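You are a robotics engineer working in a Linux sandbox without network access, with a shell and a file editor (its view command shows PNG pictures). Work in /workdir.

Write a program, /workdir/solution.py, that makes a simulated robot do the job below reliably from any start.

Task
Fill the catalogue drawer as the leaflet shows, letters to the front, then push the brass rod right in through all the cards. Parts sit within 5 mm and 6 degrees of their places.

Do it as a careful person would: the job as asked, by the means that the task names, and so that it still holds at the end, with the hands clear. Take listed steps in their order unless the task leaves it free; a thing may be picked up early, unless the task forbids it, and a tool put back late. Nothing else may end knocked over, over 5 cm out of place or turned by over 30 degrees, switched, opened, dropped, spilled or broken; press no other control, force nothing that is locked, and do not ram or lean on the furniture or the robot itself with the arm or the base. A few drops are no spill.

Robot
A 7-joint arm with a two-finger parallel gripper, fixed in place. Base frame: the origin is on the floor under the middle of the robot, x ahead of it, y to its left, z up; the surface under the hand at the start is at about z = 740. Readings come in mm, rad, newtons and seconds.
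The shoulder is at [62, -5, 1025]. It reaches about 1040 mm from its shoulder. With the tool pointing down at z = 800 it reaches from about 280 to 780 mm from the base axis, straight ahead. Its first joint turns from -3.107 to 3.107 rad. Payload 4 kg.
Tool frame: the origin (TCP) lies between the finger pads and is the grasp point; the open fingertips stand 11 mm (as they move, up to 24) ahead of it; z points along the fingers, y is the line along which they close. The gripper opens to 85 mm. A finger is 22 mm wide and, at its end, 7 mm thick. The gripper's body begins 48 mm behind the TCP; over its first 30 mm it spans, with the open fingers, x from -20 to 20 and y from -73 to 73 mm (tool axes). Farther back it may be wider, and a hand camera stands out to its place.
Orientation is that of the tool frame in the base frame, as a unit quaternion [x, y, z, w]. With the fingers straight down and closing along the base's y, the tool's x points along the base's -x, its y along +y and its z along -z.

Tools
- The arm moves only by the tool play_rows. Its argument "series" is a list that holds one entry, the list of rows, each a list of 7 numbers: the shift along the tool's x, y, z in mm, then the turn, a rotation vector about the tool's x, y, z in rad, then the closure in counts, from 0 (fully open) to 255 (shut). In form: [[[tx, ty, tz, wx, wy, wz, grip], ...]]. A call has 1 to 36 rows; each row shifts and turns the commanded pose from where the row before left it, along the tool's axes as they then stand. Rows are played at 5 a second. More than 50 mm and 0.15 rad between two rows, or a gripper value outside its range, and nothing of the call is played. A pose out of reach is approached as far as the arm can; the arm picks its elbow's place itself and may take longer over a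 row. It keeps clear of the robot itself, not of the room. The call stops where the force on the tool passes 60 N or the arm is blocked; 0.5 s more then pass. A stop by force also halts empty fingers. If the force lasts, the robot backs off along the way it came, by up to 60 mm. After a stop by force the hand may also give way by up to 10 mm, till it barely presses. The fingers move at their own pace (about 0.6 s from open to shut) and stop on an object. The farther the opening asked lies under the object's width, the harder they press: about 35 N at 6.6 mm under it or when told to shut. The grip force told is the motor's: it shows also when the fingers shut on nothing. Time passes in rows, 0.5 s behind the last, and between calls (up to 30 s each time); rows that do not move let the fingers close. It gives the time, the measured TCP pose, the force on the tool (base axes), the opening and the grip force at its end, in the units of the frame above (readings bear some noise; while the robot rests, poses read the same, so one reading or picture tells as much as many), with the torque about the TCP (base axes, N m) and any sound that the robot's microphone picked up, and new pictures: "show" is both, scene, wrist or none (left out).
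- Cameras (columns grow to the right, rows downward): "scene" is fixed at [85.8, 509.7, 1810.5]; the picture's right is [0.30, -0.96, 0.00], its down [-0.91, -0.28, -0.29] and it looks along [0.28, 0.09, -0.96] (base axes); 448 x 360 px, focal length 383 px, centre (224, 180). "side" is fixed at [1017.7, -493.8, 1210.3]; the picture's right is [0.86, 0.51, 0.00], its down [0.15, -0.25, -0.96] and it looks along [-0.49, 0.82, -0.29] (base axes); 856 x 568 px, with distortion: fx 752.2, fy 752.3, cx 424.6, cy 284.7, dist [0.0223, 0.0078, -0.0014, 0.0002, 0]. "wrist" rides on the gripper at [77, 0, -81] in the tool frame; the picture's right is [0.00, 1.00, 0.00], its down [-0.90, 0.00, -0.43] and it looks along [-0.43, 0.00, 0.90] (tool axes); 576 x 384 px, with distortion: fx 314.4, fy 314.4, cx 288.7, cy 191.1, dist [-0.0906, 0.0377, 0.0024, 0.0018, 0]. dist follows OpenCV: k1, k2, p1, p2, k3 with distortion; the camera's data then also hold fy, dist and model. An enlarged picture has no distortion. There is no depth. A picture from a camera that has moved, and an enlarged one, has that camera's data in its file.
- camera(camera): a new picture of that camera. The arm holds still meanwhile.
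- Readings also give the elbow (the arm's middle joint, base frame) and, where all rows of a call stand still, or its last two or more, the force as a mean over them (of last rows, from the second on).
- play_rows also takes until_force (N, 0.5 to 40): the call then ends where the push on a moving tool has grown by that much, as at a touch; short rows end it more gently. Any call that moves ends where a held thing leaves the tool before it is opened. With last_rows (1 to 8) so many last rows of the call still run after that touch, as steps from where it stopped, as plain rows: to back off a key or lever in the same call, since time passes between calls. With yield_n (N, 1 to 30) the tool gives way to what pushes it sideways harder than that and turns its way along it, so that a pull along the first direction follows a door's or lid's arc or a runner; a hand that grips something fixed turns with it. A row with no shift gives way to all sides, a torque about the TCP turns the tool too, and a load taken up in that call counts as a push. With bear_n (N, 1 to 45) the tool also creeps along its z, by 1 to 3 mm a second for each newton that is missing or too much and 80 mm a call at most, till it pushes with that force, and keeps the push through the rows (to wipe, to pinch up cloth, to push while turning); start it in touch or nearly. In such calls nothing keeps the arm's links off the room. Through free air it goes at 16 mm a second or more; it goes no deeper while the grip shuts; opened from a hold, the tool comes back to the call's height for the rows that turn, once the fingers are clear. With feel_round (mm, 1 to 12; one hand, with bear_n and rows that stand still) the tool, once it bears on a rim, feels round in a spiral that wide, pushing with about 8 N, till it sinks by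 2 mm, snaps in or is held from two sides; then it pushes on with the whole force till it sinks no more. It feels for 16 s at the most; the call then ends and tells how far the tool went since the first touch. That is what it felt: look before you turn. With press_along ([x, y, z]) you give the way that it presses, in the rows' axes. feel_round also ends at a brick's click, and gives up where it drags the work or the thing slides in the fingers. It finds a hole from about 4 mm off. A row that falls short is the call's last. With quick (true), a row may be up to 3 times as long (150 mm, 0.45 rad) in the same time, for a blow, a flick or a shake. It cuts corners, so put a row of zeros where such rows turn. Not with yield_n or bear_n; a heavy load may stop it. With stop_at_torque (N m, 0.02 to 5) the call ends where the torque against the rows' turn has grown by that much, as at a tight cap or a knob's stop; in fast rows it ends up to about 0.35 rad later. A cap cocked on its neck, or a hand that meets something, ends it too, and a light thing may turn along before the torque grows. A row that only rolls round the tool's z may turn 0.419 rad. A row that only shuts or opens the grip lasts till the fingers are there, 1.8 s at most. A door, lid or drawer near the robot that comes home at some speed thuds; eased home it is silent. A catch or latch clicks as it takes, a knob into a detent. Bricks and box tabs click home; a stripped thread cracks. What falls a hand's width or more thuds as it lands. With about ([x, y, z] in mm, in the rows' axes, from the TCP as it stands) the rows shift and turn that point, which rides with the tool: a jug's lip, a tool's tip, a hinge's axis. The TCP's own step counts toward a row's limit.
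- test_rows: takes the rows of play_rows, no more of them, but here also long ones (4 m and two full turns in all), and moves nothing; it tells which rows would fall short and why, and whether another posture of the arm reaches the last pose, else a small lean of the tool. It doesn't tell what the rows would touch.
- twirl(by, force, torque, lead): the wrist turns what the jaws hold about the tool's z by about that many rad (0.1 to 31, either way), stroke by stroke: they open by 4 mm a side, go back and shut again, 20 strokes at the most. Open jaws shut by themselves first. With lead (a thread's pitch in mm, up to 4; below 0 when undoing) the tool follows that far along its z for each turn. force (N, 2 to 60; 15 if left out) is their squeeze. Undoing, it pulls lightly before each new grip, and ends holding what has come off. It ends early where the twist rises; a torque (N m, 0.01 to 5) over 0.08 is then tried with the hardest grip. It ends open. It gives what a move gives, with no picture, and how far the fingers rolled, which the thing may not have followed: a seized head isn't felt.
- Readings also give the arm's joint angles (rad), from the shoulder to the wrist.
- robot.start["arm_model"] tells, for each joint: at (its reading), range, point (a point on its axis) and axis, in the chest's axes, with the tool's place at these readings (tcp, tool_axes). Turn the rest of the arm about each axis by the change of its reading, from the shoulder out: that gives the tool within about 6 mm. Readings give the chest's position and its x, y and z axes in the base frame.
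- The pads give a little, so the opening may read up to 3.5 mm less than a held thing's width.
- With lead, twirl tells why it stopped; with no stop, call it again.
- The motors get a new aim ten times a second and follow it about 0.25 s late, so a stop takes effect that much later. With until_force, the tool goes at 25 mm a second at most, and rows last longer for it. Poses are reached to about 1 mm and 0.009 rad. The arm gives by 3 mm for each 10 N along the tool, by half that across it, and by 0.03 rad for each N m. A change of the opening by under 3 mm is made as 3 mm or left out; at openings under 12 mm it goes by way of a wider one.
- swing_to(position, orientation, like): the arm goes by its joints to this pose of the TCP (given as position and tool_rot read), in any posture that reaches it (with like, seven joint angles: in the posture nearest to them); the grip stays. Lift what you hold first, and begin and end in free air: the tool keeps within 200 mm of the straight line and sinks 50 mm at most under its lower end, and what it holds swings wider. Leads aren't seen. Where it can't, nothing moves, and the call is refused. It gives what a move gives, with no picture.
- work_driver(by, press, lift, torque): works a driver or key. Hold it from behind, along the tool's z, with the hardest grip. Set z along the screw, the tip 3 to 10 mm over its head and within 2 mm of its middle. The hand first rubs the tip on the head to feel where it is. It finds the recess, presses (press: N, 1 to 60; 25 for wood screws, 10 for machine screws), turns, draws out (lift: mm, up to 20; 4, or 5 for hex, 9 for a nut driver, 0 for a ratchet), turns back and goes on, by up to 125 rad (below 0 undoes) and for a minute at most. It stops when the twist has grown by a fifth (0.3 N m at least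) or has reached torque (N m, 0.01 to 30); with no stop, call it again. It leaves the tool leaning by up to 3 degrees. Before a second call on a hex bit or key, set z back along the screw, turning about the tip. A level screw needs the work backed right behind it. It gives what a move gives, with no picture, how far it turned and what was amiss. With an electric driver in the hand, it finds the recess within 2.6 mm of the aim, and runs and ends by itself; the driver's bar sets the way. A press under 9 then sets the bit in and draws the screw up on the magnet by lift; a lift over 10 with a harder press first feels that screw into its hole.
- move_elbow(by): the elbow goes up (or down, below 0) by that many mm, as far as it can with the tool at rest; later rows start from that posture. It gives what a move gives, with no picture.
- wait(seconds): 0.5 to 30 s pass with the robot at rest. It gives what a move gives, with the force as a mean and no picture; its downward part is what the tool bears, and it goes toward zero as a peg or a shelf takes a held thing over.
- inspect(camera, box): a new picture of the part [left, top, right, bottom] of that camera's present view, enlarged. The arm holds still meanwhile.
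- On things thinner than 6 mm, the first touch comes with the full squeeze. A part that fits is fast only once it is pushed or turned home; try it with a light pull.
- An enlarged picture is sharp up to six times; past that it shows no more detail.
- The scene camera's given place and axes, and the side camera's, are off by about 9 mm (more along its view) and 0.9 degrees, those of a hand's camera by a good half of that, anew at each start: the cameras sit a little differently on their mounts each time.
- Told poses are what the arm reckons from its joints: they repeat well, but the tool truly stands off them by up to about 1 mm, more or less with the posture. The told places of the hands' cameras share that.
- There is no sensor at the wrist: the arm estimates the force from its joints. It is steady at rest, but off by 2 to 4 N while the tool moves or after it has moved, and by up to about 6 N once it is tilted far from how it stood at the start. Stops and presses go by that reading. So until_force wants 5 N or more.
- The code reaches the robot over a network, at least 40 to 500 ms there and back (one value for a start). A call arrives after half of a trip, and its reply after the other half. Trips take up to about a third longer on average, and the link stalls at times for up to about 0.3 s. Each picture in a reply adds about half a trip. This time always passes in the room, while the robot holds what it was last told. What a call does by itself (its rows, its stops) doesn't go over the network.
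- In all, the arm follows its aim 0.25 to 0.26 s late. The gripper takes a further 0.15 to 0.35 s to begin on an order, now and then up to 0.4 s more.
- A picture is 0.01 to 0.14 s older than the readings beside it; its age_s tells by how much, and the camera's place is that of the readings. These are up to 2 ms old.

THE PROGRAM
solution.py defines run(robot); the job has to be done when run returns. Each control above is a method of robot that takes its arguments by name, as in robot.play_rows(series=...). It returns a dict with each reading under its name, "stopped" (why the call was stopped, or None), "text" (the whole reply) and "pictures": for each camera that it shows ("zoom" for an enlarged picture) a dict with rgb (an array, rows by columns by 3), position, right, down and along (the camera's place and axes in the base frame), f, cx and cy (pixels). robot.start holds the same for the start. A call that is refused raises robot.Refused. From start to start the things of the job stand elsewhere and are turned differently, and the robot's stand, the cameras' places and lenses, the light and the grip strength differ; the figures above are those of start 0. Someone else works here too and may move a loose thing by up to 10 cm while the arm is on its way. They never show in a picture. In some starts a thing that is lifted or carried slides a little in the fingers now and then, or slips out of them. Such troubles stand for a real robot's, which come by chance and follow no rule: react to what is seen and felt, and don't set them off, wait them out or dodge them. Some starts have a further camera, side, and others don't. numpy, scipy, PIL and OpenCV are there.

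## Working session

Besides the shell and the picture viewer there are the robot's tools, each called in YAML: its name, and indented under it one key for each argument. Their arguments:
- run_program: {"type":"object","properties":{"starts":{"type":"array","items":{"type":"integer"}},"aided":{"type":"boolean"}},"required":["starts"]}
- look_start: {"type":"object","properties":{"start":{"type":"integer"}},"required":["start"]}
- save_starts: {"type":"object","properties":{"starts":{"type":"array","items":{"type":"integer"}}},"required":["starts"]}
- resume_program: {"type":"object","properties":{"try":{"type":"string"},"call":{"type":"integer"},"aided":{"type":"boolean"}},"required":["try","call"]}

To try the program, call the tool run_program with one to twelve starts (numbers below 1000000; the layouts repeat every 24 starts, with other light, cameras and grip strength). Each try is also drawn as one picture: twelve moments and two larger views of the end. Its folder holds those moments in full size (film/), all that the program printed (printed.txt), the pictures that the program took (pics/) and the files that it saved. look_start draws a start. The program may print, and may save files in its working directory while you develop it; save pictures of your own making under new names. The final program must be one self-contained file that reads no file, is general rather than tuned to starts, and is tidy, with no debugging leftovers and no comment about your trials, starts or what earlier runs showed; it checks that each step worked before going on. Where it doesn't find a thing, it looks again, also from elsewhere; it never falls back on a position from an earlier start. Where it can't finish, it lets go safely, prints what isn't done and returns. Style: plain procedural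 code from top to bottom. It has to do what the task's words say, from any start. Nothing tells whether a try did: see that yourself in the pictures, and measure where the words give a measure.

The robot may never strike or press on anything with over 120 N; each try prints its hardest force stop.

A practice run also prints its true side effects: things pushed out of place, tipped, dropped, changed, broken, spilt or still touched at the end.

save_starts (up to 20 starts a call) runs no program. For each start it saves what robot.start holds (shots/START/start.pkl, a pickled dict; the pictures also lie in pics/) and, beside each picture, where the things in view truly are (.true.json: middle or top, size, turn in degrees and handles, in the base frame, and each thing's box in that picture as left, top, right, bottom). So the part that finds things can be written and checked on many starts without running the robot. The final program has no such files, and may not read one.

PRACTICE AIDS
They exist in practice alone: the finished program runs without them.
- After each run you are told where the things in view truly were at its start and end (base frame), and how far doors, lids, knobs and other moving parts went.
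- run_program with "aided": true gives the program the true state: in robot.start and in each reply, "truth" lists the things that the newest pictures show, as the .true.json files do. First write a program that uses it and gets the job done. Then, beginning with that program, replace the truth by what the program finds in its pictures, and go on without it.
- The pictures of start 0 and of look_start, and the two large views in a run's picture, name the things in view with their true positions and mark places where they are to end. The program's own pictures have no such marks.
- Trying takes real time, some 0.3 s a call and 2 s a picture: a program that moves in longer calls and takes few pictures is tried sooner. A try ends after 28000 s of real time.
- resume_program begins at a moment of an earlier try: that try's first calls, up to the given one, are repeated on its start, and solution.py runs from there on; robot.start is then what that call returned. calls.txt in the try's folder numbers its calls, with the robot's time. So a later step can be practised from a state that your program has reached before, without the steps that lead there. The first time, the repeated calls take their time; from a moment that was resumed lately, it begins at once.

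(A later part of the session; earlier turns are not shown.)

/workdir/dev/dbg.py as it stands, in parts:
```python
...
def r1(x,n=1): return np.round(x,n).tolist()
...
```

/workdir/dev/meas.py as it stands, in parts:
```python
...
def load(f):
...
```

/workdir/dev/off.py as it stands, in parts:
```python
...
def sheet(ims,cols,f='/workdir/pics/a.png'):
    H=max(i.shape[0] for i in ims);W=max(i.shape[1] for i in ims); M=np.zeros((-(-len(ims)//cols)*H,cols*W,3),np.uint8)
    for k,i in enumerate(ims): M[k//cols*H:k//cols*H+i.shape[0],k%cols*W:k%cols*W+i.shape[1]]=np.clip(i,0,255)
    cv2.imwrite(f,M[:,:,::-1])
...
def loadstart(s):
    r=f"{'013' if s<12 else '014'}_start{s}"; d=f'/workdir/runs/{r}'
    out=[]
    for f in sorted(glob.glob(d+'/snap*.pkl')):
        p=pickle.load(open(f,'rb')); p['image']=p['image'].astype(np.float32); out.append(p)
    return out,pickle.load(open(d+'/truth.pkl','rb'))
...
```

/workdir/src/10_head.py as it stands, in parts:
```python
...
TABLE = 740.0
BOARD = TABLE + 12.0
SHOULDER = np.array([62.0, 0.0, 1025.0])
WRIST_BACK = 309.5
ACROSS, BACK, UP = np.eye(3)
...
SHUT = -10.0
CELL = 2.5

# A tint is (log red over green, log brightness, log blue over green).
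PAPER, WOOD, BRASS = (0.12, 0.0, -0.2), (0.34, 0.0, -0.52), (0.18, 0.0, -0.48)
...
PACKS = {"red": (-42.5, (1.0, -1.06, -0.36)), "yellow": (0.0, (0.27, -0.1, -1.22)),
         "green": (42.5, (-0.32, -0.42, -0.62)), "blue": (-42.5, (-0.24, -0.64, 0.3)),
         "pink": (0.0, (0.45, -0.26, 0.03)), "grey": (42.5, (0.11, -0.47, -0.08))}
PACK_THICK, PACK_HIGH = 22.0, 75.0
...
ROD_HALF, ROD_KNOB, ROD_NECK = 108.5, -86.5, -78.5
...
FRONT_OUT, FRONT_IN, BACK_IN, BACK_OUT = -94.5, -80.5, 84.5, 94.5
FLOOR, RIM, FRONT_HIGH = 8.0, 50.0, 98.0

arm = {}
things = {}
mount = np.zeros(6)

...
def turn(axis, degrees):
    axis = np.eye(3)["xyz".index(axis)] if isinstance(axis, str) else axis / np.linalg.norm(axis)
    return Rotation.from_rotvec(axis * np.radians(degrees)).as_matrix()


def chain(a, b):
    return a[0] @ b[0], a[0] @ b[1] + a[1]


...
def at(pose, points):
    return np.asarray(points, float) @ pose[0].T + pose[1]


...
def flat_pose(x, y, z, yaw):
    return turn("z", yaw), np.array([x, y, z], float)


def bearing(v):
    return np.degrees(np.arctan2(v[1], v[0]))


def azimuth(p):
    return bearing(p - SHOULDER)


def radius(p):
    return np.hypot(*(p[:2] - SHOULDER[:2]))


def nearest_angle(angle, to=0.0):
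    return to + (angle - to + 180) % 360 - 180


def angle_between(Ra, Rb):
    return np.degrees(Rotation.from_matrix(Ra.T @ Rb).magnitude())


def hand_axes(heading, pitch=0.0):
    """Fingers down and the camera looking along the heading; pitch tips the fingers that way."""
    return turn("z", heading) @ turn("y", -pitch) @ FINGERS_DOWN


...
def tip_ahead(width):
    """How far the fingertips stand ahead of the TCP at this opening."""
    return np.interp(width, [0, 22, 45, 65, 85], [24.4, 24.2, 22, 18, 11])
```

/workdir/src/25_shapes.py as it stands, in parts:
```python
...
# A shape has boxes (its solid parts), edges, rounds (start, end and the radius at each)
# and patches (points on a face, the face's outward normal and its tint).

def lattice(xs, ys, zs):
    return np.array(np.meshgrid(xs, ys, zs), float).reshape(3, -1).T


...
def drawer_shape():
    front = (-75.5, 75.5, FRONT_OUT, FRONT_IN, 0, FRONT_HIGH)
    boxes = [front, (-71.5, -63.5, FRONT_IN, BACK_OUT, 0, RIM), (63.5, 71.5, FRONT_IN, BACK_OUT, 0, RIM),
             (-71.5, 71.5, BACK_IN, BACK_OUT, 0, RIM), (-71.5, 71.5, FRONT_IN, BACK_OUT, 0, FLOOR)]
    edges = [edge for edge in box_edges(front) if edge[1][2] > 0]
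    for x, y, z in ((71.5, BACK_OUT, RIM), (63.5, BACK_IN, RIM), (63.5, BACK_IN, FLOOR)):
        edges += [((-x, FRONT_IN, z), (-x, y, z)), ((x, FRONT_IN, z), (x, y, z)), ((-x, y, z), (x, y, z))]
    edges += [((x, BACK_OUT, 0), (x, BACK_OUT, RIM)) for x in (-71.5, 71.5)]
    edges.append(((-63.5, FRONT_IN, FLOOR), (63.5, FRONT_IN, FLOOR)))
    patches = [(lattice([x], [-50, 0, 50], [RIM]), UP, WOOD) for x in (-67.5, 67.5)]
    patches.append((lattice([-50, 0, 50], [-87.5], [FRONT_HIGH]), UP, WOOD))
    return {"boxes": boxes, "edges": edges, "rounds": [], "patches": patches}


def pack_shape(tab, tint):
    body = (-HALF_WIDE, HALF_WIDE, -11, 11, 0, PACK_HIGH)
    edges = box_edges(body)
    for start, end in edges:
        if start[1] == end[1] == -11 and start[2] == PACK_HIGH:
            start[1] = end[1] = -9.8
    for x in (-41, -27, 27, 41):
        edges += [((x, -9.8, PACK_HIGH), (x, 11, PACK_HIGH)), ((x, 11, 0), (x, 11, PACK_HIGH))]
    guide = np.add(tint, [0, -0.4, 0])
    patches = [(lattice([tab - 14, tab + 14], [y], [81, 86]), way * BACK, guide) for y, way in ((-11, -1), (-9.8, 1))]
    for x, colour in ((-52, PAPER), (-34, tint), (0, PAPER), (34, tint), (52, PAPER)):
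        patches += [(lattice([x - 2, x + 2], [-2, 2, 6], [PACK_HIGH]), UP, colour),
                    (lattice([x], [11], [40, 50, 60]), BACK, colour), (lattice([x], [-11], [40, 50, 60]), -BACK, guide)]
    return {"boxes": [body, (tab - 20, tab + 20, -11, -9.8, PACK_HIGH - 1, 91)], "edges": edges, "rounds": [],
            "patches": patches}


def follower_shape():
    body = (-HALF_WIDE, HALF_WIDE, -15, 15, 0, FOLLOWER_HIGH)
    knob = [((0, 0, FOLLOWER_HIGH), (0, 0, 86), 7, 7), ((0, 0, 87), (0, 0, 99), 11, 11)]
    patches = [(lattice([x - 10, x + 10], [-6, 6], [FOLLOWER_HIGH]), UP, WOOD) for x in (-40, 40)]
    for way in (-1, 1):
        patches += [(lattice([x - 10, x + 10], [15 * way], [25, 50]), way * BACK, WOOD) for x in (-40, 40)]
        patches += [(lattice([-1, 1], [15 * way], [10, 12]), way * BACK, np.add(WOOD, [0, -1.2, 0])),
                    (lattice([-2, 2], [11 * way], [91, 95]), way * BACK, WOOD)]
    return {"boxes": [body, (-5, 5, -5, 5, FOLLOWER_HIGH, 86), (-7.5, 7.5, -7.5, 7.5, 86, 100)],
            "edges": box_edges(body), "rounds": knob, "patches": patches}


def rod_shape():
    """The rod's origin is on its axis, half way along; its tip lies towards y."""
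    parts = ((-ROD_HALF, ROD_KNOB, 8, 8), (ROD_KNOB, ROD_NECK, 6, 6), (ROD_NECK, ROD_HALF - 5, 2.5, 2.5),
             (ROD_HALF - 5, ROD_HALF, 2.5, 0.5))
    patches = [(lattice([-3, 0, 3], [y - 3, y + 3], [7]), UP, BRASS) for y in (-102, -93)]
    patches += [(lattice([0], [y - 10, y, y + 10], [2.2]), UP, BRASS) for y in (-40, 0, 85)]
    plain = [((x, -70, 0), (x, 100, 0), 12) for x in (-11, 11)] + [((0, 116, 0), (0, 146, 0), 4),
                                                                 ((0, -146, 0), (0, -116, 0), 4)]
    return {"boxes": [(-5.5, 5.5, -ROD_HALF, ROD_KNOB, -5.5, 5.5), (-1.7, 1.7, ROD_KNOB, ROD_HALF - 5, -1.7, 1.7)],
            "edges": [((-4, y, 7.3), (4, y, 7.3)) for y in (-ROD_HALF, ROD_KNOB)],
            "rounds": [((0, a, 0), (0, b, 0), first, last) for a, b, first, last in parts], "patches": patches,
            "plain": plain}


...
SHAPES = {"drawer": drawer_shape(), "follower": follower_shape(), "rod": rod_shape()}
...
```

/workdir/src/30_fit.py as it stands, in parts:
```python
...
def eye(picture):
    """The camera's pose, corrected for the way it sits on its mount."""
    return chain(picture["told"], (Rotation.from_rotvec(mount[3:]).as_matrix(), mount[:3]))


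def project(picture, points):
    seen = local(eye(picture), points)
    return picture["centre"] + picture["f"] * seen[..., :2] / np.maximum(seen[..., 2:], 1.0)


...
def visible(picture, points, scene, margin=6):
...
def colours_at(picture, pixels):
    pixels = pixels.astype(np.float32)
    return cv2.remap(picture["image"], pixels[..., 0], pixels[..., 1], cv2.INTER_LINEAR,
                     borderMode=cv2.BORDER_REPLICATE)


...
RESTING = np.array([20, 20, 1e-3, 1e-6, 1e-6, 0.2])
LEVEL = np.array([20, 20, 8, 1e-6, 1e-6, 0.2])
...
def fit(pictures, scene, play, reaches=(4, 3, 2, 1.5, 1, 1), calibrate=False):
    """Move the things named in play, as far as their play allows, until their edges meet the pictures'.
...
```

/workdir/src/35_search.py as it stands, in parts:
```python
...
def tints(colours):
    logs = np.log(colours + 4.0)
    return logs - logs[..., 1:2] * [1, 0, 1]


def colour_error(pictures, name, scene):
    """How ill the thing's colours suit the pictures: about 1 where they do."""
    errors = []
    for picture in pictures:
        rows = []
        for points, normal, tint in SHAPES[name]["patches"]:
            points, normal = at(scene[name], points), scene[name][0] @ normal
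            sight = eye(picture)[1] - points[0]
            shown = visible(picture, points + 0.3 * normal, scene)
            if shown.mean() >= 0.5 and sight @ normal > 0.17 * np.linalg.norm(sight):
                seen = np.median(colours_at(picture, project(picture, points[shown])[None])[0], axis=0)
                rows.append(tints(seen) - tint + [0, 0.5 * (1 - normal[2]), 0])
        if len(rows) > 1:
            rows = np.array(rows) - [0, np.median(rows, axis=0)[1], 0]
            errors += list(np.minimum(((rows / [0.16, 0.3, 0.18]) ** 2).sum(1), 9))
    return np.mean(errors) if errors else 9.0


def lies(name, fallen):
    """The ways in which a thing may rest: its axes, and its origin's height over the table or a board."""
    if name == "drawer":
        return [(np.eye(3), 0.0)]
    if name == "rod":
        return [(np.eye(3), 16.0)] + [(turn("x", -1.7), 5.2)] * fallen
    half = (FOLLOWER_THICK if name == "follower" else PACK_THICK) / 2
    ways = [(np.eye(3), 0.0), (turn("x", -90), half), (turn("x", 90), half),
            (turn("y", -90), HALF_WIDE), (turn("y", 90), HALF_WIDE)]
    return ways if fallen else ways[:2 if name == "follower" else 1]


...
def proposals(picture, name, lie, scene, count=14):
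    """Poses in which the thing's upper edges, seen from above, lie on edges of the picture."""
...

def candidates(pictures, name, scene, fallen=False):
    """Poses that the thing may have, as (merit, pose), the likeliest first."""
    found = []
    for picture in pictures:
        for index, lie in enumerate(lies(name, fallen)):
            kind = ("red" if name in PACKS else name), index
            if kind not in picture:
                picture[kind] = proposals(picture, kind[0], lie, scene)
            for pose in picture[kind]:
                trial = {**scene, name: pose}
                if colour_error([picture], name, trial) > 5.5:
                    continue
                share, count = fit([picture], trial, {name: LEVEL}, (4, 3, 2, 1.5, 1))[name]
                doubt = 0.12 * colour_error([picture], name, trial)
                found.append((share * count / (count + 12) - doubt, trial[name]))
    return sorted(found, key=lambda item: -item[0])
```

```bash
cd /workdir; python - <<'EOF'
s=open('src/25_shapes.py').read()
s=s.replace("and patches (points on a face, the face's outward normal and its tint).","and patches (points on a face, the face's outward normal, its tint and how loosely that holds).")
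s=s.replace("UP, WOOD)","UP, WOOD, 1)").replace("way * BACK, guide)","way * BACK, guide, 2)").replace("UP, colour)","UP, colour, 1)")
s=s.replace("BACK, colour), (lattice([x], [-11], [40, 50, 60]), -BACK, guide)]","BACK, colour, 1),\n                    (lattice([x], [-11], [40, 50, 60]), -BACK, guide, 1)]")
s=s.replace("[25, 50]), way * BACK, WOOD)","[25, 50]), way * BACK, WOOD, 1.2)").replace("np.add(WOOD, [0, -1.2, 0]))","np.add(WOOD, [0.2, -1.1, -0.3]), 2.5)").replace("[91, 95]), way * BACK, WOOD)","[91, 95]), way * BACK, WOOD, 1.2)")
s=s.replace("[7]), UP, BRASS)","[7]), UP, np.add(BRASS, [0, 0, -0.17]), 2)").replace("[2.2]), UP, BRASS)","[2.2]), UP, BRASS, 2)")
open('src/25_shapes.py','w').write(s)
s=open('src/35_search.py').read()
a=s.index('def colour_error'); b=s.index('def lies')
s=s[:a]+'''def colour_error(pictures, name, scene):
    """How ill the thing's colours suit the pictures: about 1 where they do, and 12 at worst."""
    errors = []
    for picture in pictures:
        rows, slacks = [], []
        for points, normal, tint, slack in SHAPES[name]["patches"]:
            points, normal = at(scene[name], points), scene[name][0] @ normal
            sight = eye(picture)[1] - points[0]
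            if sight @ normal < 0.17 * np.linalg.norm(sight):
                continue
            shown = visible(picture, points + 0.3 * normal, scene)
            if shown.mean() >= 0.5:
                seen = np.median(colours_at(picture, project(picture, points[shown])[None])[0], axis=0)
                shade = 1 - normal[2]
                rows.append(tints(seen) - tint - shade * np.array([0.08, -0.55, -0.08]))
                slacks.append(slack * (1 + 0.7 * shade))
        if len(rows) > 1:
            rows, slacks = np.array(rows), np.array(slacks)
            rows[:, 1] -= np.median(rows[slacks < 1.5 * slacks.min(), 1])
            errors += list(np.minimum(((rows / np.outer(slacks, [0.1, 0.16, 0.11])) ** 2).sum(1), 12))
    return np.mean(errors) if errors else 12.0


'''+s[b:]
a=s.index('def candidates')
s=s[:a]+'''def merit(pictures, name, scene, play, reaches):
    """Fit the thing to the pictures and rate the result: over 0.4 for the real thing."""
    share, count = fit(pictures, scene, {name: play}, reaches)[name]
    return share * count / (count + 12) - 0.07 * colour_error(pictures, name, scene)


def same_place(a, b):
    return np.linalg.norm(a[1] - b[1]) < 15 and angle_between(a[0], b[0]) < 10


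def candidates(pictures, name, scene, fallen=False, together=True):
    """Poses that the thing may have, as (merit, pose), the likeliest first."""
    rough = []
    for picture in pictures:
        for index, lie in enumerate(lies(name, fallen)):
            kind = ("red" if name in PACKS else name), index
            if kind not in picture:
                picture[kind] = proposals(picture, kind[0], lie, scene)
            for pose in picture[kind]:
                trial = {**scene, name: pose}
                if colour_error([picture], name, trial) < 7:
                    rough.append((merit([picture], name, trial, LEVEL, (4, 3, 2, 1.5, 1)), trial[name], lie[1], picture))
    found, seen = [], []
    for _, (R, p), lift, picture in sorted(rough, key=lambda item: -item[0]):
        if len(seen) == 8 or any(same_place((R, p), other) for other in seen):
            continue
        seen.append((R, p))
        camera, results = eye(picture)[1], []
        for support in (TABLE,) if name == "drawer" else (TABLE, BOARD):
            trial = {**scene, name: (R, p + (p - camera) * (support + lift - p[2]) / (p[2] - camera[2]))}
            results.append((merit(pictures if together else [picture], name, trial, RESTING, (3, 2, 1.5, 1)), trial[name]))
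        found.append(max(results, key=lambda item: item[0]))
    return sorted(found, key=lambda item: -item[0])
'''
open('src/35_search.py','w').write(s)
EOF
cat > t6.py <<'EOF'
exec(open('dev/off.py').read())
import time
cal=pickle.load(open('cal.pkl','rb'))
for s in map(int,sys.argv[1:]):
    P,T=loadstart(s); sc,m=cal[s]; mount[:]=0; t=time.time(); line=''
    found={}
    for n in ['drawer',*PACKS,'follower','rod']:
        c=candidates(P[:3] if n=='drawer' else P,n,found,together=n!='drawer')
        def ok(p): return np.linalg.norm(at(p,[0,0,0])-sc[n][1])<(30 if n=='drawer' else 8) and (angle_between(p[0],sc[n][0])<8 or n=='follower' and angle_between(p[0],sc[n][0]@turn('z',180))<8)
        g=max([m for m,p in c if ok(p)],default=-9); b=max([m for m,p in c if not ok(p)],default=-9)
        line+=f" {n[:3]} {g*100:.0f}/{b*100:.0f}"+('!!' if g<b+.05 else '')
        if c and ok(c[0][1]): found[n]=c[0][1]
        if n=='drawer':
            fit(P,found,{n:RESTING},(14,12,10,8,6,5,4,3,2,1.5,1,1),True); line+=' '+str(np.round(mount[:3]-m[:3]).astype(int).tolist())
    print(s,line,round(time.time()-t))
EOF
(python t6.py 0 1 2 3 4 5 6 7 8 9 10 11 > t6a.txt &  python t6.py 12 13 14 15 16 17 18 19 20 21 22 23 > t6b.txt; wait); cat t6a.txt t6b.txt
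```

```text
0  dra 74/46 [0, 1, 0] red 81/38 yel 73/39 gre 79/35 blu 77/35 pin 64/57 gre 86/39 fol 83/53 rod 63/43 24
1  dra 85/40 [1, 0, 0] red 74/42 yel 74/40 gre 79/46 blu 70/47 pin 73/55 gre 72/40 fol 76/26 rod 57/39 25
2  dra 81/46 [0, 0, 0] red 64/63!! yel 68/37 gre 82/46 blu 78/37 pin -900/52!! gre 80/50 fol 88/18 rod -900/35!! 22
3  dra 49/21 [0, 0, 0] red 72/38 yel 70/32 gre 82/42 blu 80/35 pin 71/54 gre 76/46 fol 85/21 rod 56/38 23
4  dra 84/15 [0, 0, 0] red 69/40 yel 73/72!! gre 70/50 blu 74/45 pin -900/45!! gre 75/45 fol 85/21 rod 57/36 21
5  dra 67/43 [0, 1, 0] red 36/38!! yel 56/39 gre 69/38 blu 77/42 pin -900/40!! gre 73/39 fol 84/32 rod 57/34 22
12  dra 50/45!! [4, 2, 3] red 61/36 yel 68/39 gre 64/32 blu 67/34 pin 52/37 gre 73/43 fol 89/34 rod -900/57!! 24
13  dra 63/47 [0, 0, 0] red 71/39 yel 70/37 gre 87/43 blu 77/43 pin 75/56 gre 80/50 fol 79/40 rod 61/48 23
14  dra 67/46 [0, -1, 0] red 75/47 yel 74/52 gre 89/52 blu 77/47 pin 81/52 gre 80/47 fol 82/23 rod 62/55 23Traceback (most recent call last):
  File "/workdir/t6.py", line 14, in <module>
    fit(P,found,{n:RESTING},(14,12,10,8,6,5,4,3,2,1.5,1,1),True); line+=' '+str(np.round(mount[:3]-m[:3]).astype(int).tolist())
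    ~~~^^^^^^^^^^^^^^^^^^^^^^^^^^^^^^^^^^^^^^^^^^^^^^^^^^^^^^^^^
  File "<string>", line 428, in fit
  File "<string>", line 379, in match_edges
KeyError: 'drawer'
Traceback (most recent call last):
  File "/workdir/t6.py", line 14, in <module>
    fit(P,found,{n:RESTING},(14,12,10,8,6,5,4,3,2,1.5,1,1),True); line+=' '+str(np.round(mount[:3]-m[:3]).astype(int).tolist())
    ~~~^^^^^^^^^^^^^^^^^^^^^^^^^^^^^^^^^^^^^^^^^^^^^^^^^^^^^^^^^
  File "<string>", line 428, in fit
  File "<string>", line 379, in match_edges
KeyError: 'drawer'
```

```bash
cd /workdir; python - <<'EOF'
s=open('src/35_search.py').read()
a=s.index('def candidates')
s=s[:a]+'''def glimpses(pictures, name, scene, fallen=False):
    """Poses that single pictures suggest, as (merit, pose, lift, picture), the likeliest first."""
    found = []
    for picture in pictures:
        for index, lie in enumerate(lies(name, fallen)):
            kind = ("red" if name in PACKS else name), index
            if kind not in picture:
                picture[kind] = proposals(picture, kind[0], lie, scene)
            for pose in picture[kind]:
                trial = {**scene, name: pose}
                if colour_error([picture], name, trial) < 7:
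                    worth = merit([picture], name, trial, LEVEL, (4, 3, 2, 1.5, 1))
                    found.append((worth, trial[name], lie[1], picture))
    return sorted(found, key=lambda item: -item[0])


def along_sight(picture, pose, height):
    """The pose, moved along the camera's line of sight to this height."""
    sight = pose[1] - eye(picture)[1]
    return pose[0], pose[1] + sight * (height - pose[1][2]) / sight[2]


def candidates(pictures, name, scene, fallen=False):
    """Poses that all the pictures bear out, as (merit, pose), the likeliest first."""
    found, seen = [], []
    for _, pose, lift, picture in glimpses(pictures, name, scene, fallen):
        if len(seen) == 8 or any(same_place(pose, other) for other in seen):
            continue
        seen.append(pose)
        results = []
        for support in (TABLE,) if name == "drawer" else (TABLE, BOARD):
            trial = {**scene, name: along_sight(picture, pose, support + lift)}
            results.append((merit(pictures, name, trial, RESTING, (4, 3, 2, 1.5, 1)), trial[name]))
        found.append(max(results, key=lambda item: item[0]))
    return sorted(found, key=lambda item: -item[0])
'''
open('src/35_search.py','w').write(s)
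s=open('t6.py').read()
s=s.replace("c=candidates(P[:3] if n=='drawer' else P,n,found,together=n!='drawer')","c=[(g[0],along_sight(g[3],g[1],TABLE)) for g in glimpses(P[:3],n,{})] if n=='drawer' else candidates(P,n,found)")
open('t6.py','w').write(s)
EOF
(python t6.py 6 7 8 9 10 11 12 > t6a.txt &  python t6.py 15 16 17 18 19 20 21 22 23 > t6b.txt; wait); cat t6a.txt t6b.txt
```

```text
6  dra 36/27 [0, -1, 0] red 64/42 yel 69/56 gre 74/64 blu 78/46 pin -900/41!! gre 74/33 fol 81/34 rod -900/32!! 24
7  dra 87/33 [0, 0, 0] red 72/42 yel 59/51 gre 78/46 blu 77/42 pin 77/45 gre 74/36 fol 81/26 rod 65/49 27
8  dra 77/10 [0, 0, 0] red 60/43 yel -900/32!! gre 80/51 blu 75/51 pin -900/41!! gre 66/61!! fol 83/12 rod 54/23 26
9  dra 74/36 [0, 0, 0] red 58/43 yel 77/40 gre 87/48 blu 83/36 pin 70/49 gre 76/32 fol 75/46 rod -900/46!! 28
10  dra 86/29 [0, 0, 0] red 77/38 yel 68/52 gre 64/42 blu 71/36 pin -900/45!! gre 74/44 fol 76/43 rod 49/39 26
11  dra 76/26 [0, -1, 0] red 51/35 yel 70/36 gre 68/35 blu 82/36 pin 66/34 gre 70/28 fol -900/41!! rod 46/45!! 27
12  dra 62/37 [-4, 14, 7] red 57/17 yel -900/55!! gre -900/42!! blu 52/16 pin -900/26!! gre -900/55!! fol 61/21 rod 49/37 22
15  dra 86/31 [0, 0, 0] red 67/52 yel 72/40 gre 84/50 blu 78/37 pin -900/46!! gre 79/43 fol 86/31 rod -900/32!! 25
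16  dra 86/43 [0, 0, 0] red 72/50 yel 63/28 gre 78/43 blu 82/35 pin -900/38!! gre 70/37 fol 82/32 rod 70/51 24
17  dra 87/51 [0, 0, 0] red 69/37 yel 73/44 gre 76/44 blu 85/42 pin 80/51 gre 83/41 fol 82/55 rod 48/40 27
18  dra 85/38 [0, 0, 0] red 74/41 yel 83/45 gre 73/40 blu 74/46 pin 72/56 gre 81/38 fol 87/16 rod 47/26 27
19  dra 90/35 [0, 0, 0] red 69/36 yel 86/46 gre 77/47 blu 72/46 pin 83/54 gre 78/38 fol 84/6 rod 60/53 26
20  dra 87/44 [0, 0, 0] red 73/32 yel 71/37 gre 76/37 blu 90/38 pin 73/48 gre 82/38 fol 82/45 rod 64/29 28
21  dra 89/52 [0, 0, 0] red -900/32!! yel 66/37 gre 80/43 blu 72/47 pin -900/49!! gre 80/46 fol 84/43 rod -900/42!! 23
22  dra 88/70 [0, 0, 0] red -900/44!! yel 67/47 gre 83/73 blu 88/52 pin -900/51!! gre 81/47 fol 76/20 rod -900/43!! 23
23  dra 85/31 [0, 0, 0] red -900/33!! yel 78/37 gre 79/51 blu 75/47 pin -900/46!! gre 80/43 fol 59/22 rod -900/39!! 24
```

```bash
cd /workdir
cat > src/40_table.py <<'EOF'


# ---------------------------------------------------------------- the table top

def cell_of(points):
    """Row and column of the chart's cell under each point."""
    cells = np.clip(np.round((points[..., :2] - SHOULDER[:2]) / CHART_CELL).astype(int) + CHART_HALF, 0, 2 * CHART_HALF)
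    return cells[..., 1], cells[..., 0]


def paint(chart, points, value):
    """Fill the outline of the points, as seen from above."""
    cv2.fillConvexPoly(chart, cv2.convexHull(np.int32(np.column_stack(cell_of(points)[::-1]))), float(value))


def corners(box, pose):
    return at(pose, lattice(box[0:2], box[2:4], box[4:6]))


def distance_from(mask):
    return cv2.distanceTransform((~mask).astype(np.uint8), cv2.DIST_L2, 5) * CHART_CELL


def inside_outline(mask):
    filled = np.zeros(mask.shape, np.uint8)
    return cv2.fillConvexPoly(filled, cv2.convexHull(cv2.findNonZero(mask.astype(np.uint8))), 1) > 0


def largest_part(mask):
    _, labels, sizes, _ = cv2.connectedComponentsWithStats(mask.astype(np.uint8), connectivity=4)
    return labels == 1 + np.argmax(np.r_[sizes[1:, cv2.CC_STAT_AREA], 0])


def chart_table(pictures):
    """Chart the bare green top, the low things on it, the leaflet and the limits of the room."""
    steps = CHART_CELL * np.arange(-CHART_HALF, CHART_HALF + 1)
    cells = lattice(SHOULDER[0] + steps, SHOULDER[1] + steps, [TABLE])
    shape = (len(steps), len(steps))
    seen, green = np.zeros(shape, bool), np.zeros(shape, bool)
    for picture in pictures:
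        shown = visible(picture, cells, things).reshape(shape)
        tint = tints(colours_at(picture, project(picture, cells).reshape(*shape, 2)))
        seen |= shown
        green |= shown & (tint[..., 0] < 0.02 - 0.25 * np.maximum(tint[..., 2], -0.3) - 0.05) & (tint[..., 1] < 5.5)
    under, boards = np.zeros(shape, np.uint8), np.zeros(shape, np.uint8)
    for name, pose in things.items():
        points = np.vstack([corners(box, pose) for box in SHAPES[name]["boxes"]])
        if points[:, 2].min() < TABLE + 3:
            paint(under, points, 1)
        elif name in PACKS:
            paint(boards, corners((-170, 170, -48, 48, 0, 0), pose), 1)
    green = cv2.morphologyEx(green.astype(np.uint8), cv2.MORPH_OPEN, None) > 0
    beside = (distance_from(under > 0) < 10) | (~seen & (distance_from(under > 0) < 40) & (boards == 0))
    free = largest_part(cv2.morphologyEx((green | beside).astype(np.uint8), cv2.MORPH_CLOSE, None) > 0)
    top = inside_outline(free)
    leaflet = largest_part(seen & ~free & (boards == 0) & (distance_from(~top) > 20))
    leaflet = inside_outline(leaflet | (seen & ~free & (distance_from(leaflet) < 20)))
    room = inside_outline((distance_from(top) < 25) | (np.hypot(*np.meshgrid(steps, steps)) < 450))
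    relief = np.where(free, TABLE, TABLE + 32.0) + np.minimum(2.5 * distance_from(~leaflet), 260)
    table.update(free=free, clutter=top & ~free, relief=np.where(room, relief, 3000).astype(np.float32))


def relief_with(scene):
    """The height of the table and of the things on it, each a little enlarged."""
    relief = table["relief"].copy()
    parts = [corners(box, pose) for name, pose in scene.items() for box in SHAPES[name]["boxes"]]
    for points in sorted(parts, key=lambda points: points[:, 2].max()):
        paint(relief, points, points[:, 2].max())
    return cv2.dilate(np.maximum(relief, table["relief"]), None)


def finger_points(width):
    inner, tip = width / 2, tip_ahead(width)
    points = np.vstack([lattice([-11, 0, 11], [inner, inner + 7], [tip]),
                        lattice([-11, 0, 11], [inner, inner + 12.5], [tip - 7, tip - 21, tip - 35])])
    return np.vstack([points, points * [1, -1, 1]])


def body_points(width):
    """Points on the rest of the hand: links, camera, the box opposite it and the wrist."""
    inner, round_ = width / 2, np.radians(np.arange(0, 360, 45))
    return np.vstack([lattice([-19, 19], np.linspace(-inner - 27, inner + 27, 7), [tip_ahead(width) - 44]),
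                      lattice([-20, 20], np.linspace(-1, 1, 5) * min(inner + 45, 73), [-58]),
                      lattice([60, 72, 84, 96], [-28, -9, 9, 28], [-68]), lattice([-58], [-28, -9, 9, 28], [-72, -110]),
                      *(np.column_stack([50 * np.cos(round_), 50 * np.sin(round_), [z] * 8]) for z in (-110, -310))])


def spare_height(poses, points, relief):
    """For one or many poses of the hand: how far the lowest of its points stays above the relief."""
    points = points @ np.swapaxes(poses[0], -1, -2) + poses[1][..., None, :]
    return (points[..., 2] - relief[cell_of(points)]).min(-1)


def spare_reach(poses):
    """For one or many poses of the hand: how far, in mm, the arm stays from its limits."""
    fingers = poses[0][..., 2]
    wrist = poses[1] - WRIST_BACK * fingers - SHOULDER
    far = np.linalg.norm(wrist, axis=-1)
    drop = np.arccos(np.clip((far ** 2 + FOREARM ** 2 - UPPER_ARM ** 2) / (2 * far * FOREARM), -1, 1))
    slope, side = np.arcsin(wrist[..., 2] / far) - drop, np.arctan2(wrist[..., 1], wrist[..., 0])
    forearm = np.stack([np.cos(slope) * np.cos(side), np.cos(slope) * np.sin(side), np.sin(slope)], -1)
    bend = np.degrees(np.arccos(np.clip((forearm * fingers).sum(-1), -1, 1)))
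    return np.minimum(np.minimum(722 - far, far - 255), 4 * (117 - bend))
EOF
python - <<'EOF'
s=open('/workdir/src/10_head.py').read()
s=s.replace("WRIST_BACK = 309.5","UPPER_ARM, FOREARM, WRIST_BACK = 420.8, 314.4, 309.5")
s=s.replace("CELL = 2.5","CELL = 2.5\nCHART_CELL, CHART_HALF = 4.0, 280").replace("things = {}","things = {}\ntable = {}")
s=s.replace("FLOOR, RIM, FRONT_HIGH = 8.0, 50.0, 98.0","FLOOR, RIM, FRONT_HIGH, HOLE_HIGH = 8.0, 50.0, 98.0, 19.0")
open('/workdir/src/10_head.py','w').write(s)
EOF
cat > t9.py <<'EOF'
exec(open('dev/off.py').read())
cal=pickle.load(open('cal.pkl','rb')); ims=[]; maps={}
for s in range(24):
    P,T=loadstart(s); sc,m=cal[s]; mount[:]=m; things.clear(); things.update({n:p for n,p in sc.items() if n!='rod'})
    chart_table(P); maps[s]=dict(table); r=relief_with(things)
    im=np.zeros((*r.shape,3),np.uint8); im[...,0]=np.clip((r-TABLE)*1.2,0,255); im[...,1]=table['free']*120; im[...,2]=table['clutter']*120
    ims.append(im[200:520,210:520][::-1])
sheet(ims,6); pickle.dump(maps,open('maps.pkl','wb'))
EOF
python t9.py
```

```text
(no output)
```

View /workdir/pics/a.png

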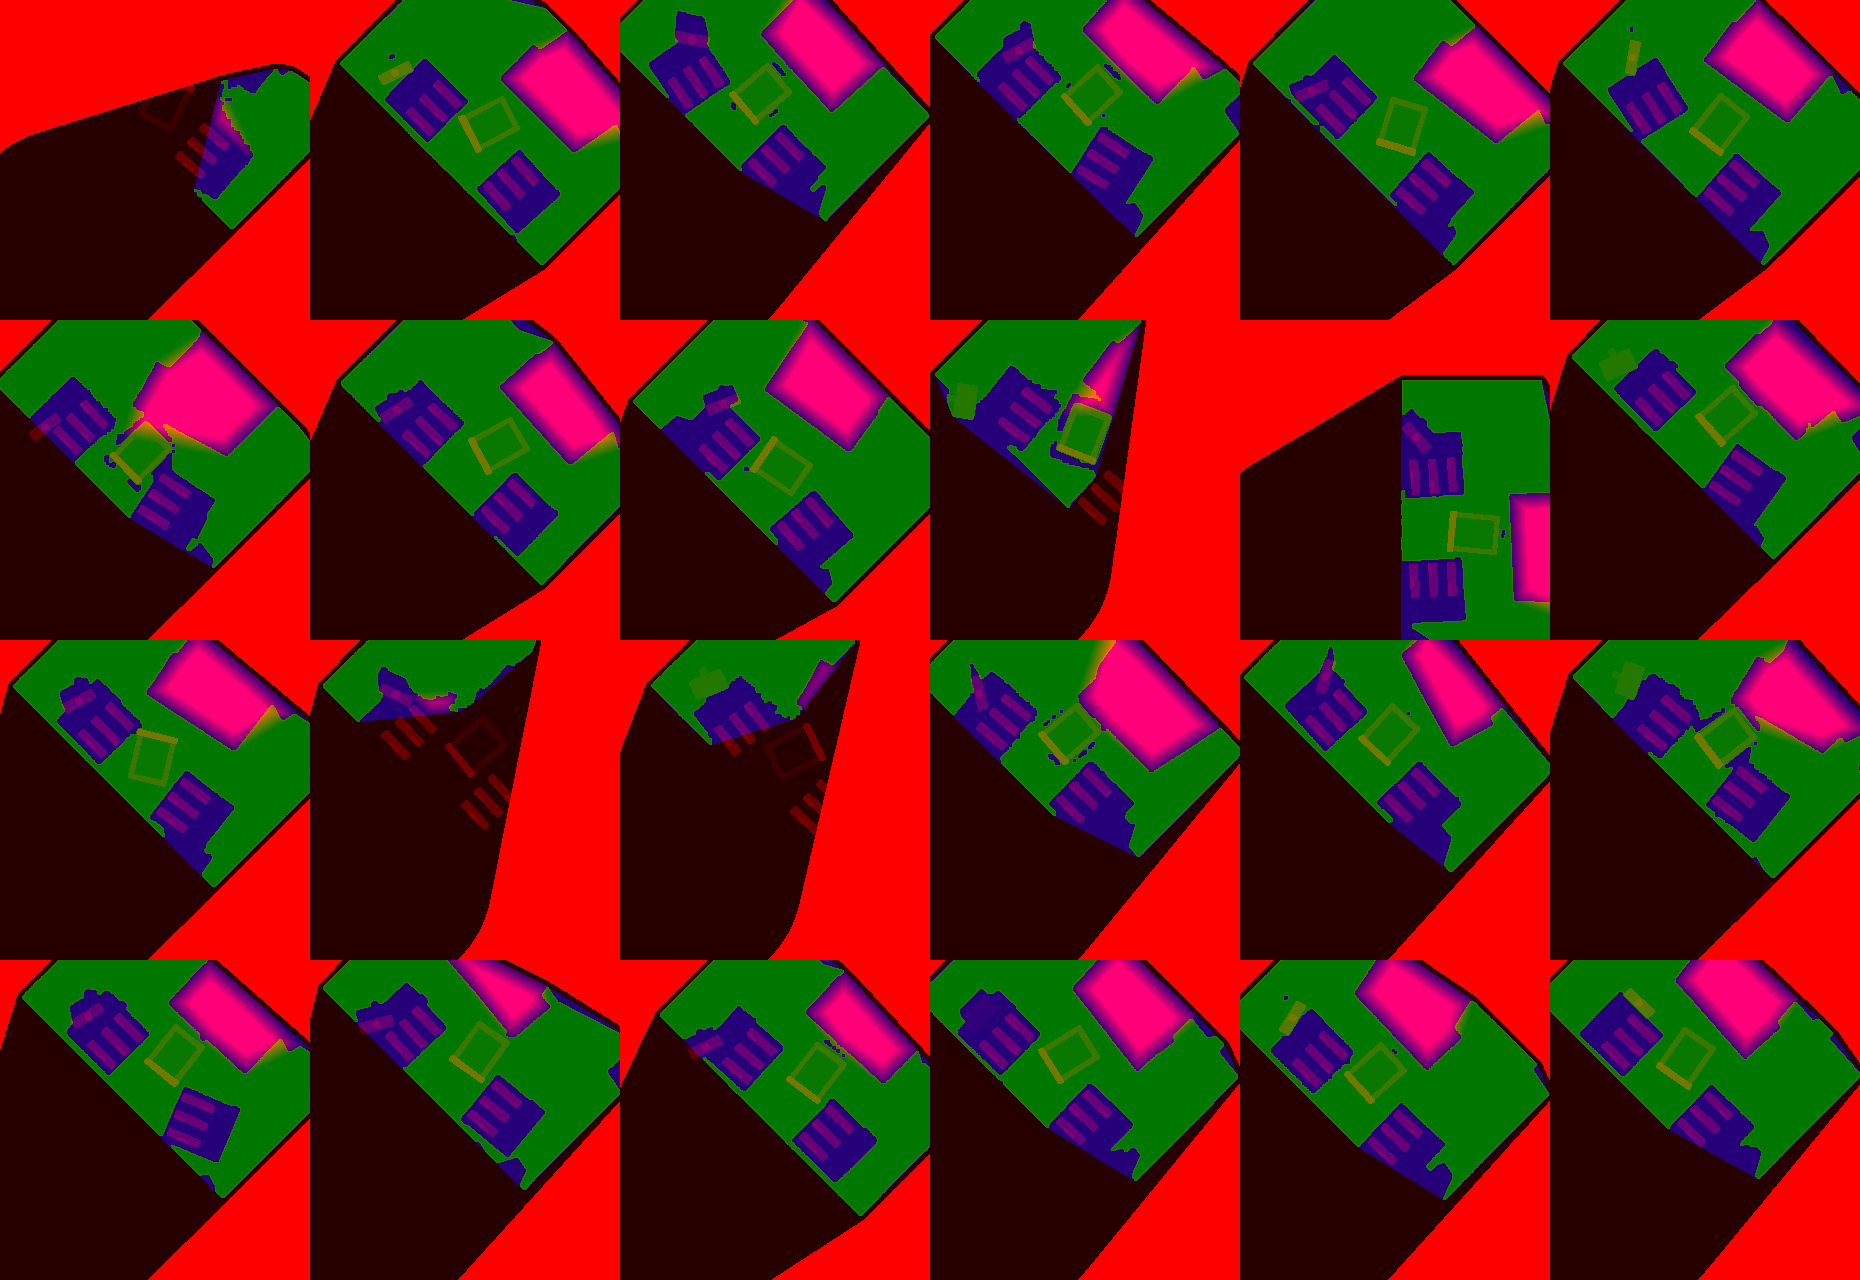

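```bash
cd /workdir; cat > t10.py <<'EOF'
exec(open('dev/off.py').read())
cal=pickle.load(open('cal.pkl','rb'))
for s in (0,6,9,13,14,17,11,5,8,16):
    P,T=loadstart(s); sc,m=cal[s]; mount[:]=m
    def tt(pts):
        o=[]
        for p in P:
            v=visible(p,pts,sc)
            if v.any(): o.append(tints(colours_at(p,project(p,pts[v])[None])[0]))
        o=np.vstack(o); return o
    ring=at(sc['drawer'],lattice([-95,-88,88,95],np.arange(-90,90,10),[0]))
    a=tt(ring); ref=np.median(a,0)
    b=tt(at(sc['grey'],lattice(np.arange(-150,70,10),np.arange(-100,100,10),[0])))
    L=T['catalogue leaflet']; c=tt(at(flat_pose(*L['centre'][:2],TABLE,L['yaw']),lattice(np.arange(-180,180,10),np.arange(-80,0,10),[0])))
    f=lambda x: r1(np.percentile(x[:,0]+.35*x[:,2]-ref[0]-.35*ref[2],[3,50,97]),2)
    print(s,'ref',r1(ref,2),'table',f(a),'board',r1(np.median(b,0),2),f(b),'leaf',r1(np.median(c,0),2),f(c))
EOF
python t10.py
```

```text
0 ref [0.08, 4.66, -0.3] table [-0.02, 0.0, 0.03] board [0.36, 4.86, -0.56] [0.16, 0.18, 0.31] leaf [0.17, 5.08, -0.22] [0.11, 0.12, 0.32]
6 ref [0.06, 4.67, -0.29] table [-0.04, 0.0, 0.04] board [0.35, 4.8, -0.56] [0.17, 0.2, 0.31] leaf [0.18, 4.96, -0.25] [0.09, 0.13, 0.33]
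9 ref [0.06, 4.86, -0.25] table [-0.02, -0.0, 0.02] board [0.33, 5.01, -0.52] [0.16, 0.18, 0.29] leaf [0.17, 5.17, -0.22] [0.1, 0.12, 0.32]
13 ref [0.07, 4.95, -0.28] table [-0.02, 0.0, 0.02] board [0.35, 5.07, -0.53] [0.08, 0.19, 0.31] leaf [0.17, 5.24, -0.26] [-0.01, 0.12, 0.32]
14 ref [0.06, 4.63, -0.25] table [-0.03, 0.0, 0.02] board [0.36, 4.83, -0.54] [0.18, 0.2, 0.33] leaf [0.17, 5.05, -0.2] [0.11, 0.13, 0.34]
17 ref [0.06, 4.51, -0.32] table [-0.03, 0.0, 0.04] board [0.37, 4.72, -0.6] [0.18, 0.2, 0.33] leaf [0.17, 4.97, -0.24] [0.11, 0.13, 0.33]
11 ref [-0.09, 4.99, -0.17] table [-0.02, 0.0, 0.02] board [0.2, 5.13, -0.44] [0.15, 0.19, 0.27] leaf [0.05, 5.27, -0.16] [0.11, 0.14, 0.3]
5 ref [0.0, 4.38, -0.3] table [-0.03, 0.0, 0.11] board [0.31, 4.61, -0.56] [0.19, 0.21, 0.31] leaf [0.12, 4.81, -0.23] [0.11, 0.14, 0.36]
8 ref [-0.03, 4.54, -0.2] table [-0.05, -0.0, 0.03] board [0.28, 4.7, -0.46] [0.2, 0.22, 0.29] leaf [0.12, 4.85, -0.19] [0.12, 0.15, 0.35]
16 ref [0.01, 4.96, -0.26] table [-0.04, 0.0, 0.03] board [0.3, 5.01, -0.55] [0.15, 0.18, 0.3] leaf [0.11, 5.29, -0.22] [0.05, 0.12, 0.31]
```

```bash
cd /workdir; python - <<'EOF'
s=open('src/40_table.py').read()
a=s.index('def chart_table'); b=s.index('    under, boards')
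s=s[:a]+'''def chart_table(pictures):
    """Chart the bare green top, the low things on it, the leaflet and the limits of the room."""
    steps = CHART_CELL * np.arange(-CHART_HALF, CHART_HALF + 1)
    cells = lattice(SHOULDER[0] + steps, SHOULDER[1] + steps, [TABLE])
    shape = (len(steps), len(steps))
    warmth = np.full(shape, np.inf)
    for picture in pictures:
        tint = tints(colours_at(picture, project(picture, cells).reshape(*shape, 2)))
        shown = visible(picture, cells, things).reshape(shape)
        warmth[shown] = np.minimum(warmth, tint @ [1, 0, 0.35] + (tint[..., 1] > 5.48))[shown]
    seen = np.isfinite(warmth)
    round_drawer = warmth[cell_of(at(things["drawer"], lattice([-95, -88, 88, 95], range(-90, 90, 10), [0])))]
    green = warmth < np.percentile(np.minimum(round_drawer, 9), 35) + 0.075
'''+s[b:]
open('src/40_table.py','w').write(s)
EOF
cat > src/50_plan.py <<'EOF'


# ---------------------------------------------------------------- planning

def grip_pose(R, contact, depth, width):
    """The hand's pose with its fingertips this far past the contact, once it has shut to this width."""
    return R, np.array(contact, float) + (depth - tip_ahead(width)) * R[:, 2]


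def push_pose(face, height):
    """In the drawer's frame: the open fingers' edges against a pack's back, this far above the floor."""
    R = hand_axes(-90, 13)
    return R, np.array([0, face, FLOOR + height]) - R @ [-11, 0, tip_ahead(50)]


def rod_grip(pitch=24.0):
    """In the rod's frame: the shaft in the fingertips, and the camera over the rod's tip."""
    return grip_pose(hand_axes(-90, -pitch), (0, ROD_HALF - 93, 0), 9, 5)


def rod_at(depth):
    """In the drawer's frame: the rod with its tip this far in."""
    return np.eye(3), np.array([0, FRONT_OUT + depth - ROD_HALF, HOLE_HIGH])


def chain_all(poses, pose):
    return poses[0] @ pose[0], poses[0] @ pose[1] + poses[1]


def drawer_margins(poses):
    """For many poses of the drawer: the least room, in mm, that any later step would have."""
    def least(chart, points):
        return chart[cell_of(points @ np.swapaxes(poses[0], 1, 2) + poses[1][:, None])].min(1)

    body = lattice(np.linspace(-75.5, 75.5, 9), np.linspace(FRONT_OUT, BACK_OUT, 11), [0])
    lane = lattice([0], np.arange(FRONT_OUT - 250, FRONT_OUT, 10), [0])
    push = chain_all(poses, push_pose(FRONT_IN + 5 * PACK_THICK + 22, 10))
    return np.min([least(distance_from(~table["free"]), body) - 6, least(distance_from(table["clutter"]), lane) - 28,
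                   spare_reach(push), spare_reach(chain_all(poses, chain(rod_at(-22), rod_grip()))),
                   spare_height(push, body_points(50), relief_with({})) / 2.5], axis=0)


def drawer_place():
    """A place for the drawer with room and reach for every step, and its margin in mm."""
    middle = azimuth(things["drawer"][1])
    choices = lattice(middle + np.arange(-20, 20.1, 1), np.arange(440, 621, 8), np.arange(-44, 45, 4))
    side, far, skew = choices.T
    places = np.column_stack([SHOULDER[0] + far * np.cos(np.radians(side)), SHOULDER[1] + far * np.sin(np.radians(side)),
                              np.full(len(far), TABLE)])
    axes = Rotation.from_rotvec(np.outer(np.radians(side + skew - 90), UP)).as_matrix()
    margins = drawer_margins((axes, places))
    best = np.argmax(np.minimum(margins, 20) - 0.05 * np.abs(skew))
    return (axes[best], places[best]), margins[best]
EOF
python t9.py; cat > t11.py <<'EOF'
exec(open('dev/off.py').read())
cal=pickle.load(open('cal.pkl','rb')); maps=pickle.load(open('maps.pkl','rb')); ims=[]; goals={}; o=''
for s in range(24):
    sc,m=cal[s]; things.clear(); things.update(sc); table.update(maps[s])
    g,m=drawer_place(); goals[s]=g; o+=f"{s}: r{radius(g[1]):.0f} skew{nearest_angle(bearing(g[0][:,1])-azimuth(g[1])):.0f} m{m:.0f} | "
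    r=relief_with({**things,'drawer':g,'rod':chain(g,rod_at(-22))})
    im=np.zeros((*r.shape,3),np.uint8); im[...,0]=np.clip((r-TABLE)*2,0,255); im[...,1]=table['free']*120; im[...,2]=table['clutter']*120
    ims.append(im[240:500,230:490][::-1])
print(o); sheet(ims,6); pickle.dump(goals,open('goals.pkl','wb'))
EOF
python t11.py
```

```text
0: r608 skew-40 m-0 | 1: r568 skew20 m20 | 2: r576 skew12 m-6 | 3: r568 skew-20 m20 | 4: r576 skew-16 m7 | 5: r568 skew20 m17 | 6: r504 skew-28 m5 | 7: r552 skew-28 m11 | 8: r568 skew-20 m20 | 9: r600 skew32 m-6 | 10: r568 skew-20 m20 | 11: r576 skew-12 m-6 | 12: r576 skew-12 m-2 | 13: r568 skew-32 m22 | 14: r568 skew-20 m20 | 15: r568 skew-20 m20 | 16: r560 skew-16 m-6 | 17: r576 skew-12 m-6 | 18: r576 skew-24 m17 | 19: r576 skew-24 m16 | 20: r568 skew-20 m20 | 21: r544 skew-24 m-2 | 22: r576 skew12 m-1 | 23: r520 skew-24 m-6 | 
```

View /workdir/pics/a.png

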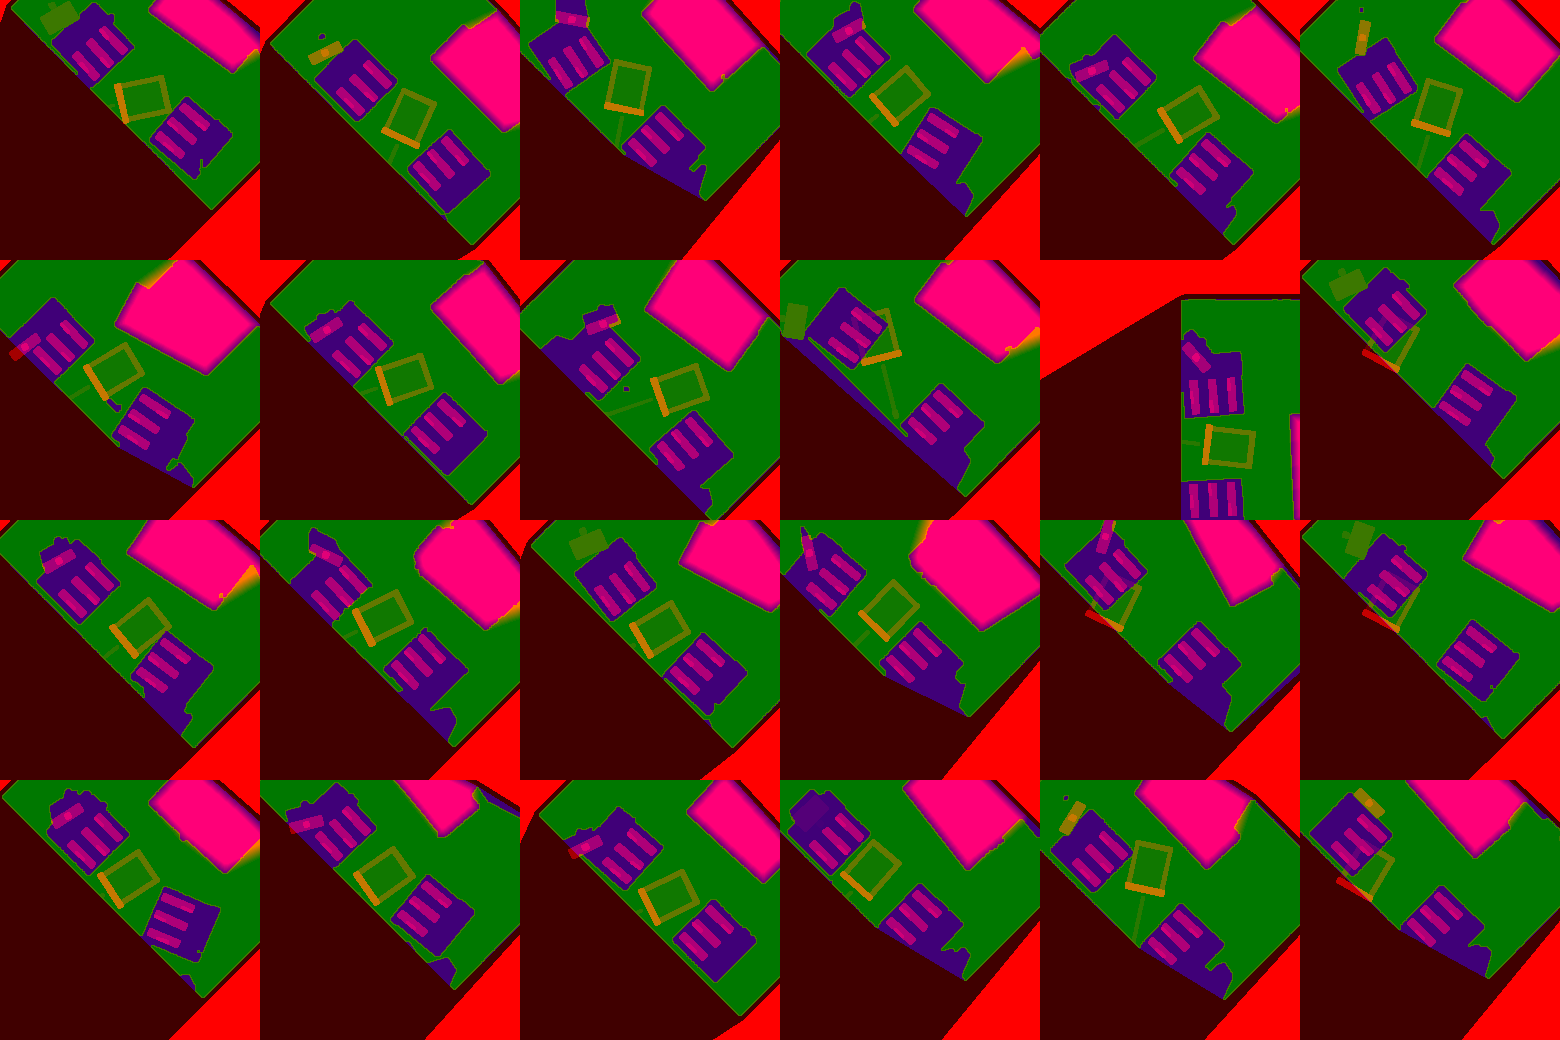

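```bash
cd /workdir; python - <<'EOF'
s=open('src/40_table.py').read()
a=s.index('    green = cv2.morph'); b=s.index('    leaflet = largest')
s=s[:a]+'''    green = shrunk(green, 5)
    beside = (distance_from(under > 0) < 10) | (~seen & (distance_from(under > 0) < 40) & (boards == 0))
    free = largest_part(~shrunk(~(green | beside), 11))
    top = inside_outline(free & green)
'''+s[b:]
s=s.replace("clutter=top & ~free,","clutter=shrunk(top & ~free, 11),")
s=s.replace('''def inside_outline''','''def shrunk(mask, size):
    """The mask without those parts that are too narrow for a disc of this radius."""
    return distance_from(distance_from(~mask) > size) <= size


def inside_outline''')
open('src/40_table.py','w').write(s)
s=open('src/50_plan.py').read()
s=s.replace('''    return np.min([least(distance_from(~table["free"]), body) - 6, least(distance_from(table["clutter"]), lane) - 28,
''','''    room = distance_from(~table["free"]) - 3 * distance_from(table["free"])
    return np.min([least(room, body) - 6, least(distance_from(table["clutter"]), lane) - 28,
''')
open('src/50_plan.py','w').write(s)
EOF
python t9.py; python t11.py
```

```text
0: r608 skew-40 m-0 | 1: r568 skew20 m20 | 2: r568 skew-20 m20 | 3: r568 skew-20 m20 | 4: r568 skew20 m20 | 5: r568 skew-20 m20 | 6: r496 skew-40 m19 | 7: r568 skew20 m20 | 8: r568 skew-20 m20 | 9: r568 skew-20 m20 | 10: r568 skew-20 m20 | 11: r576 skew-24 m17 | 12: r568 skew-20 m20 | 13: r568 skew-20 m20 | 14: r568 skew-20 m20 | 15: r568 skew-20 m20 | 16: r568 skew-20 m20 | 17: r576 skew-24 m17 | 18: r576 skew-24 m17 | 19: r576 skew-24 m16 | 20: r568 skew-20 m20 | 21: r568 skew-20 m20 | 22: r528 skew-28 m22 | 23: r568 skew-20 m20 | 
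```

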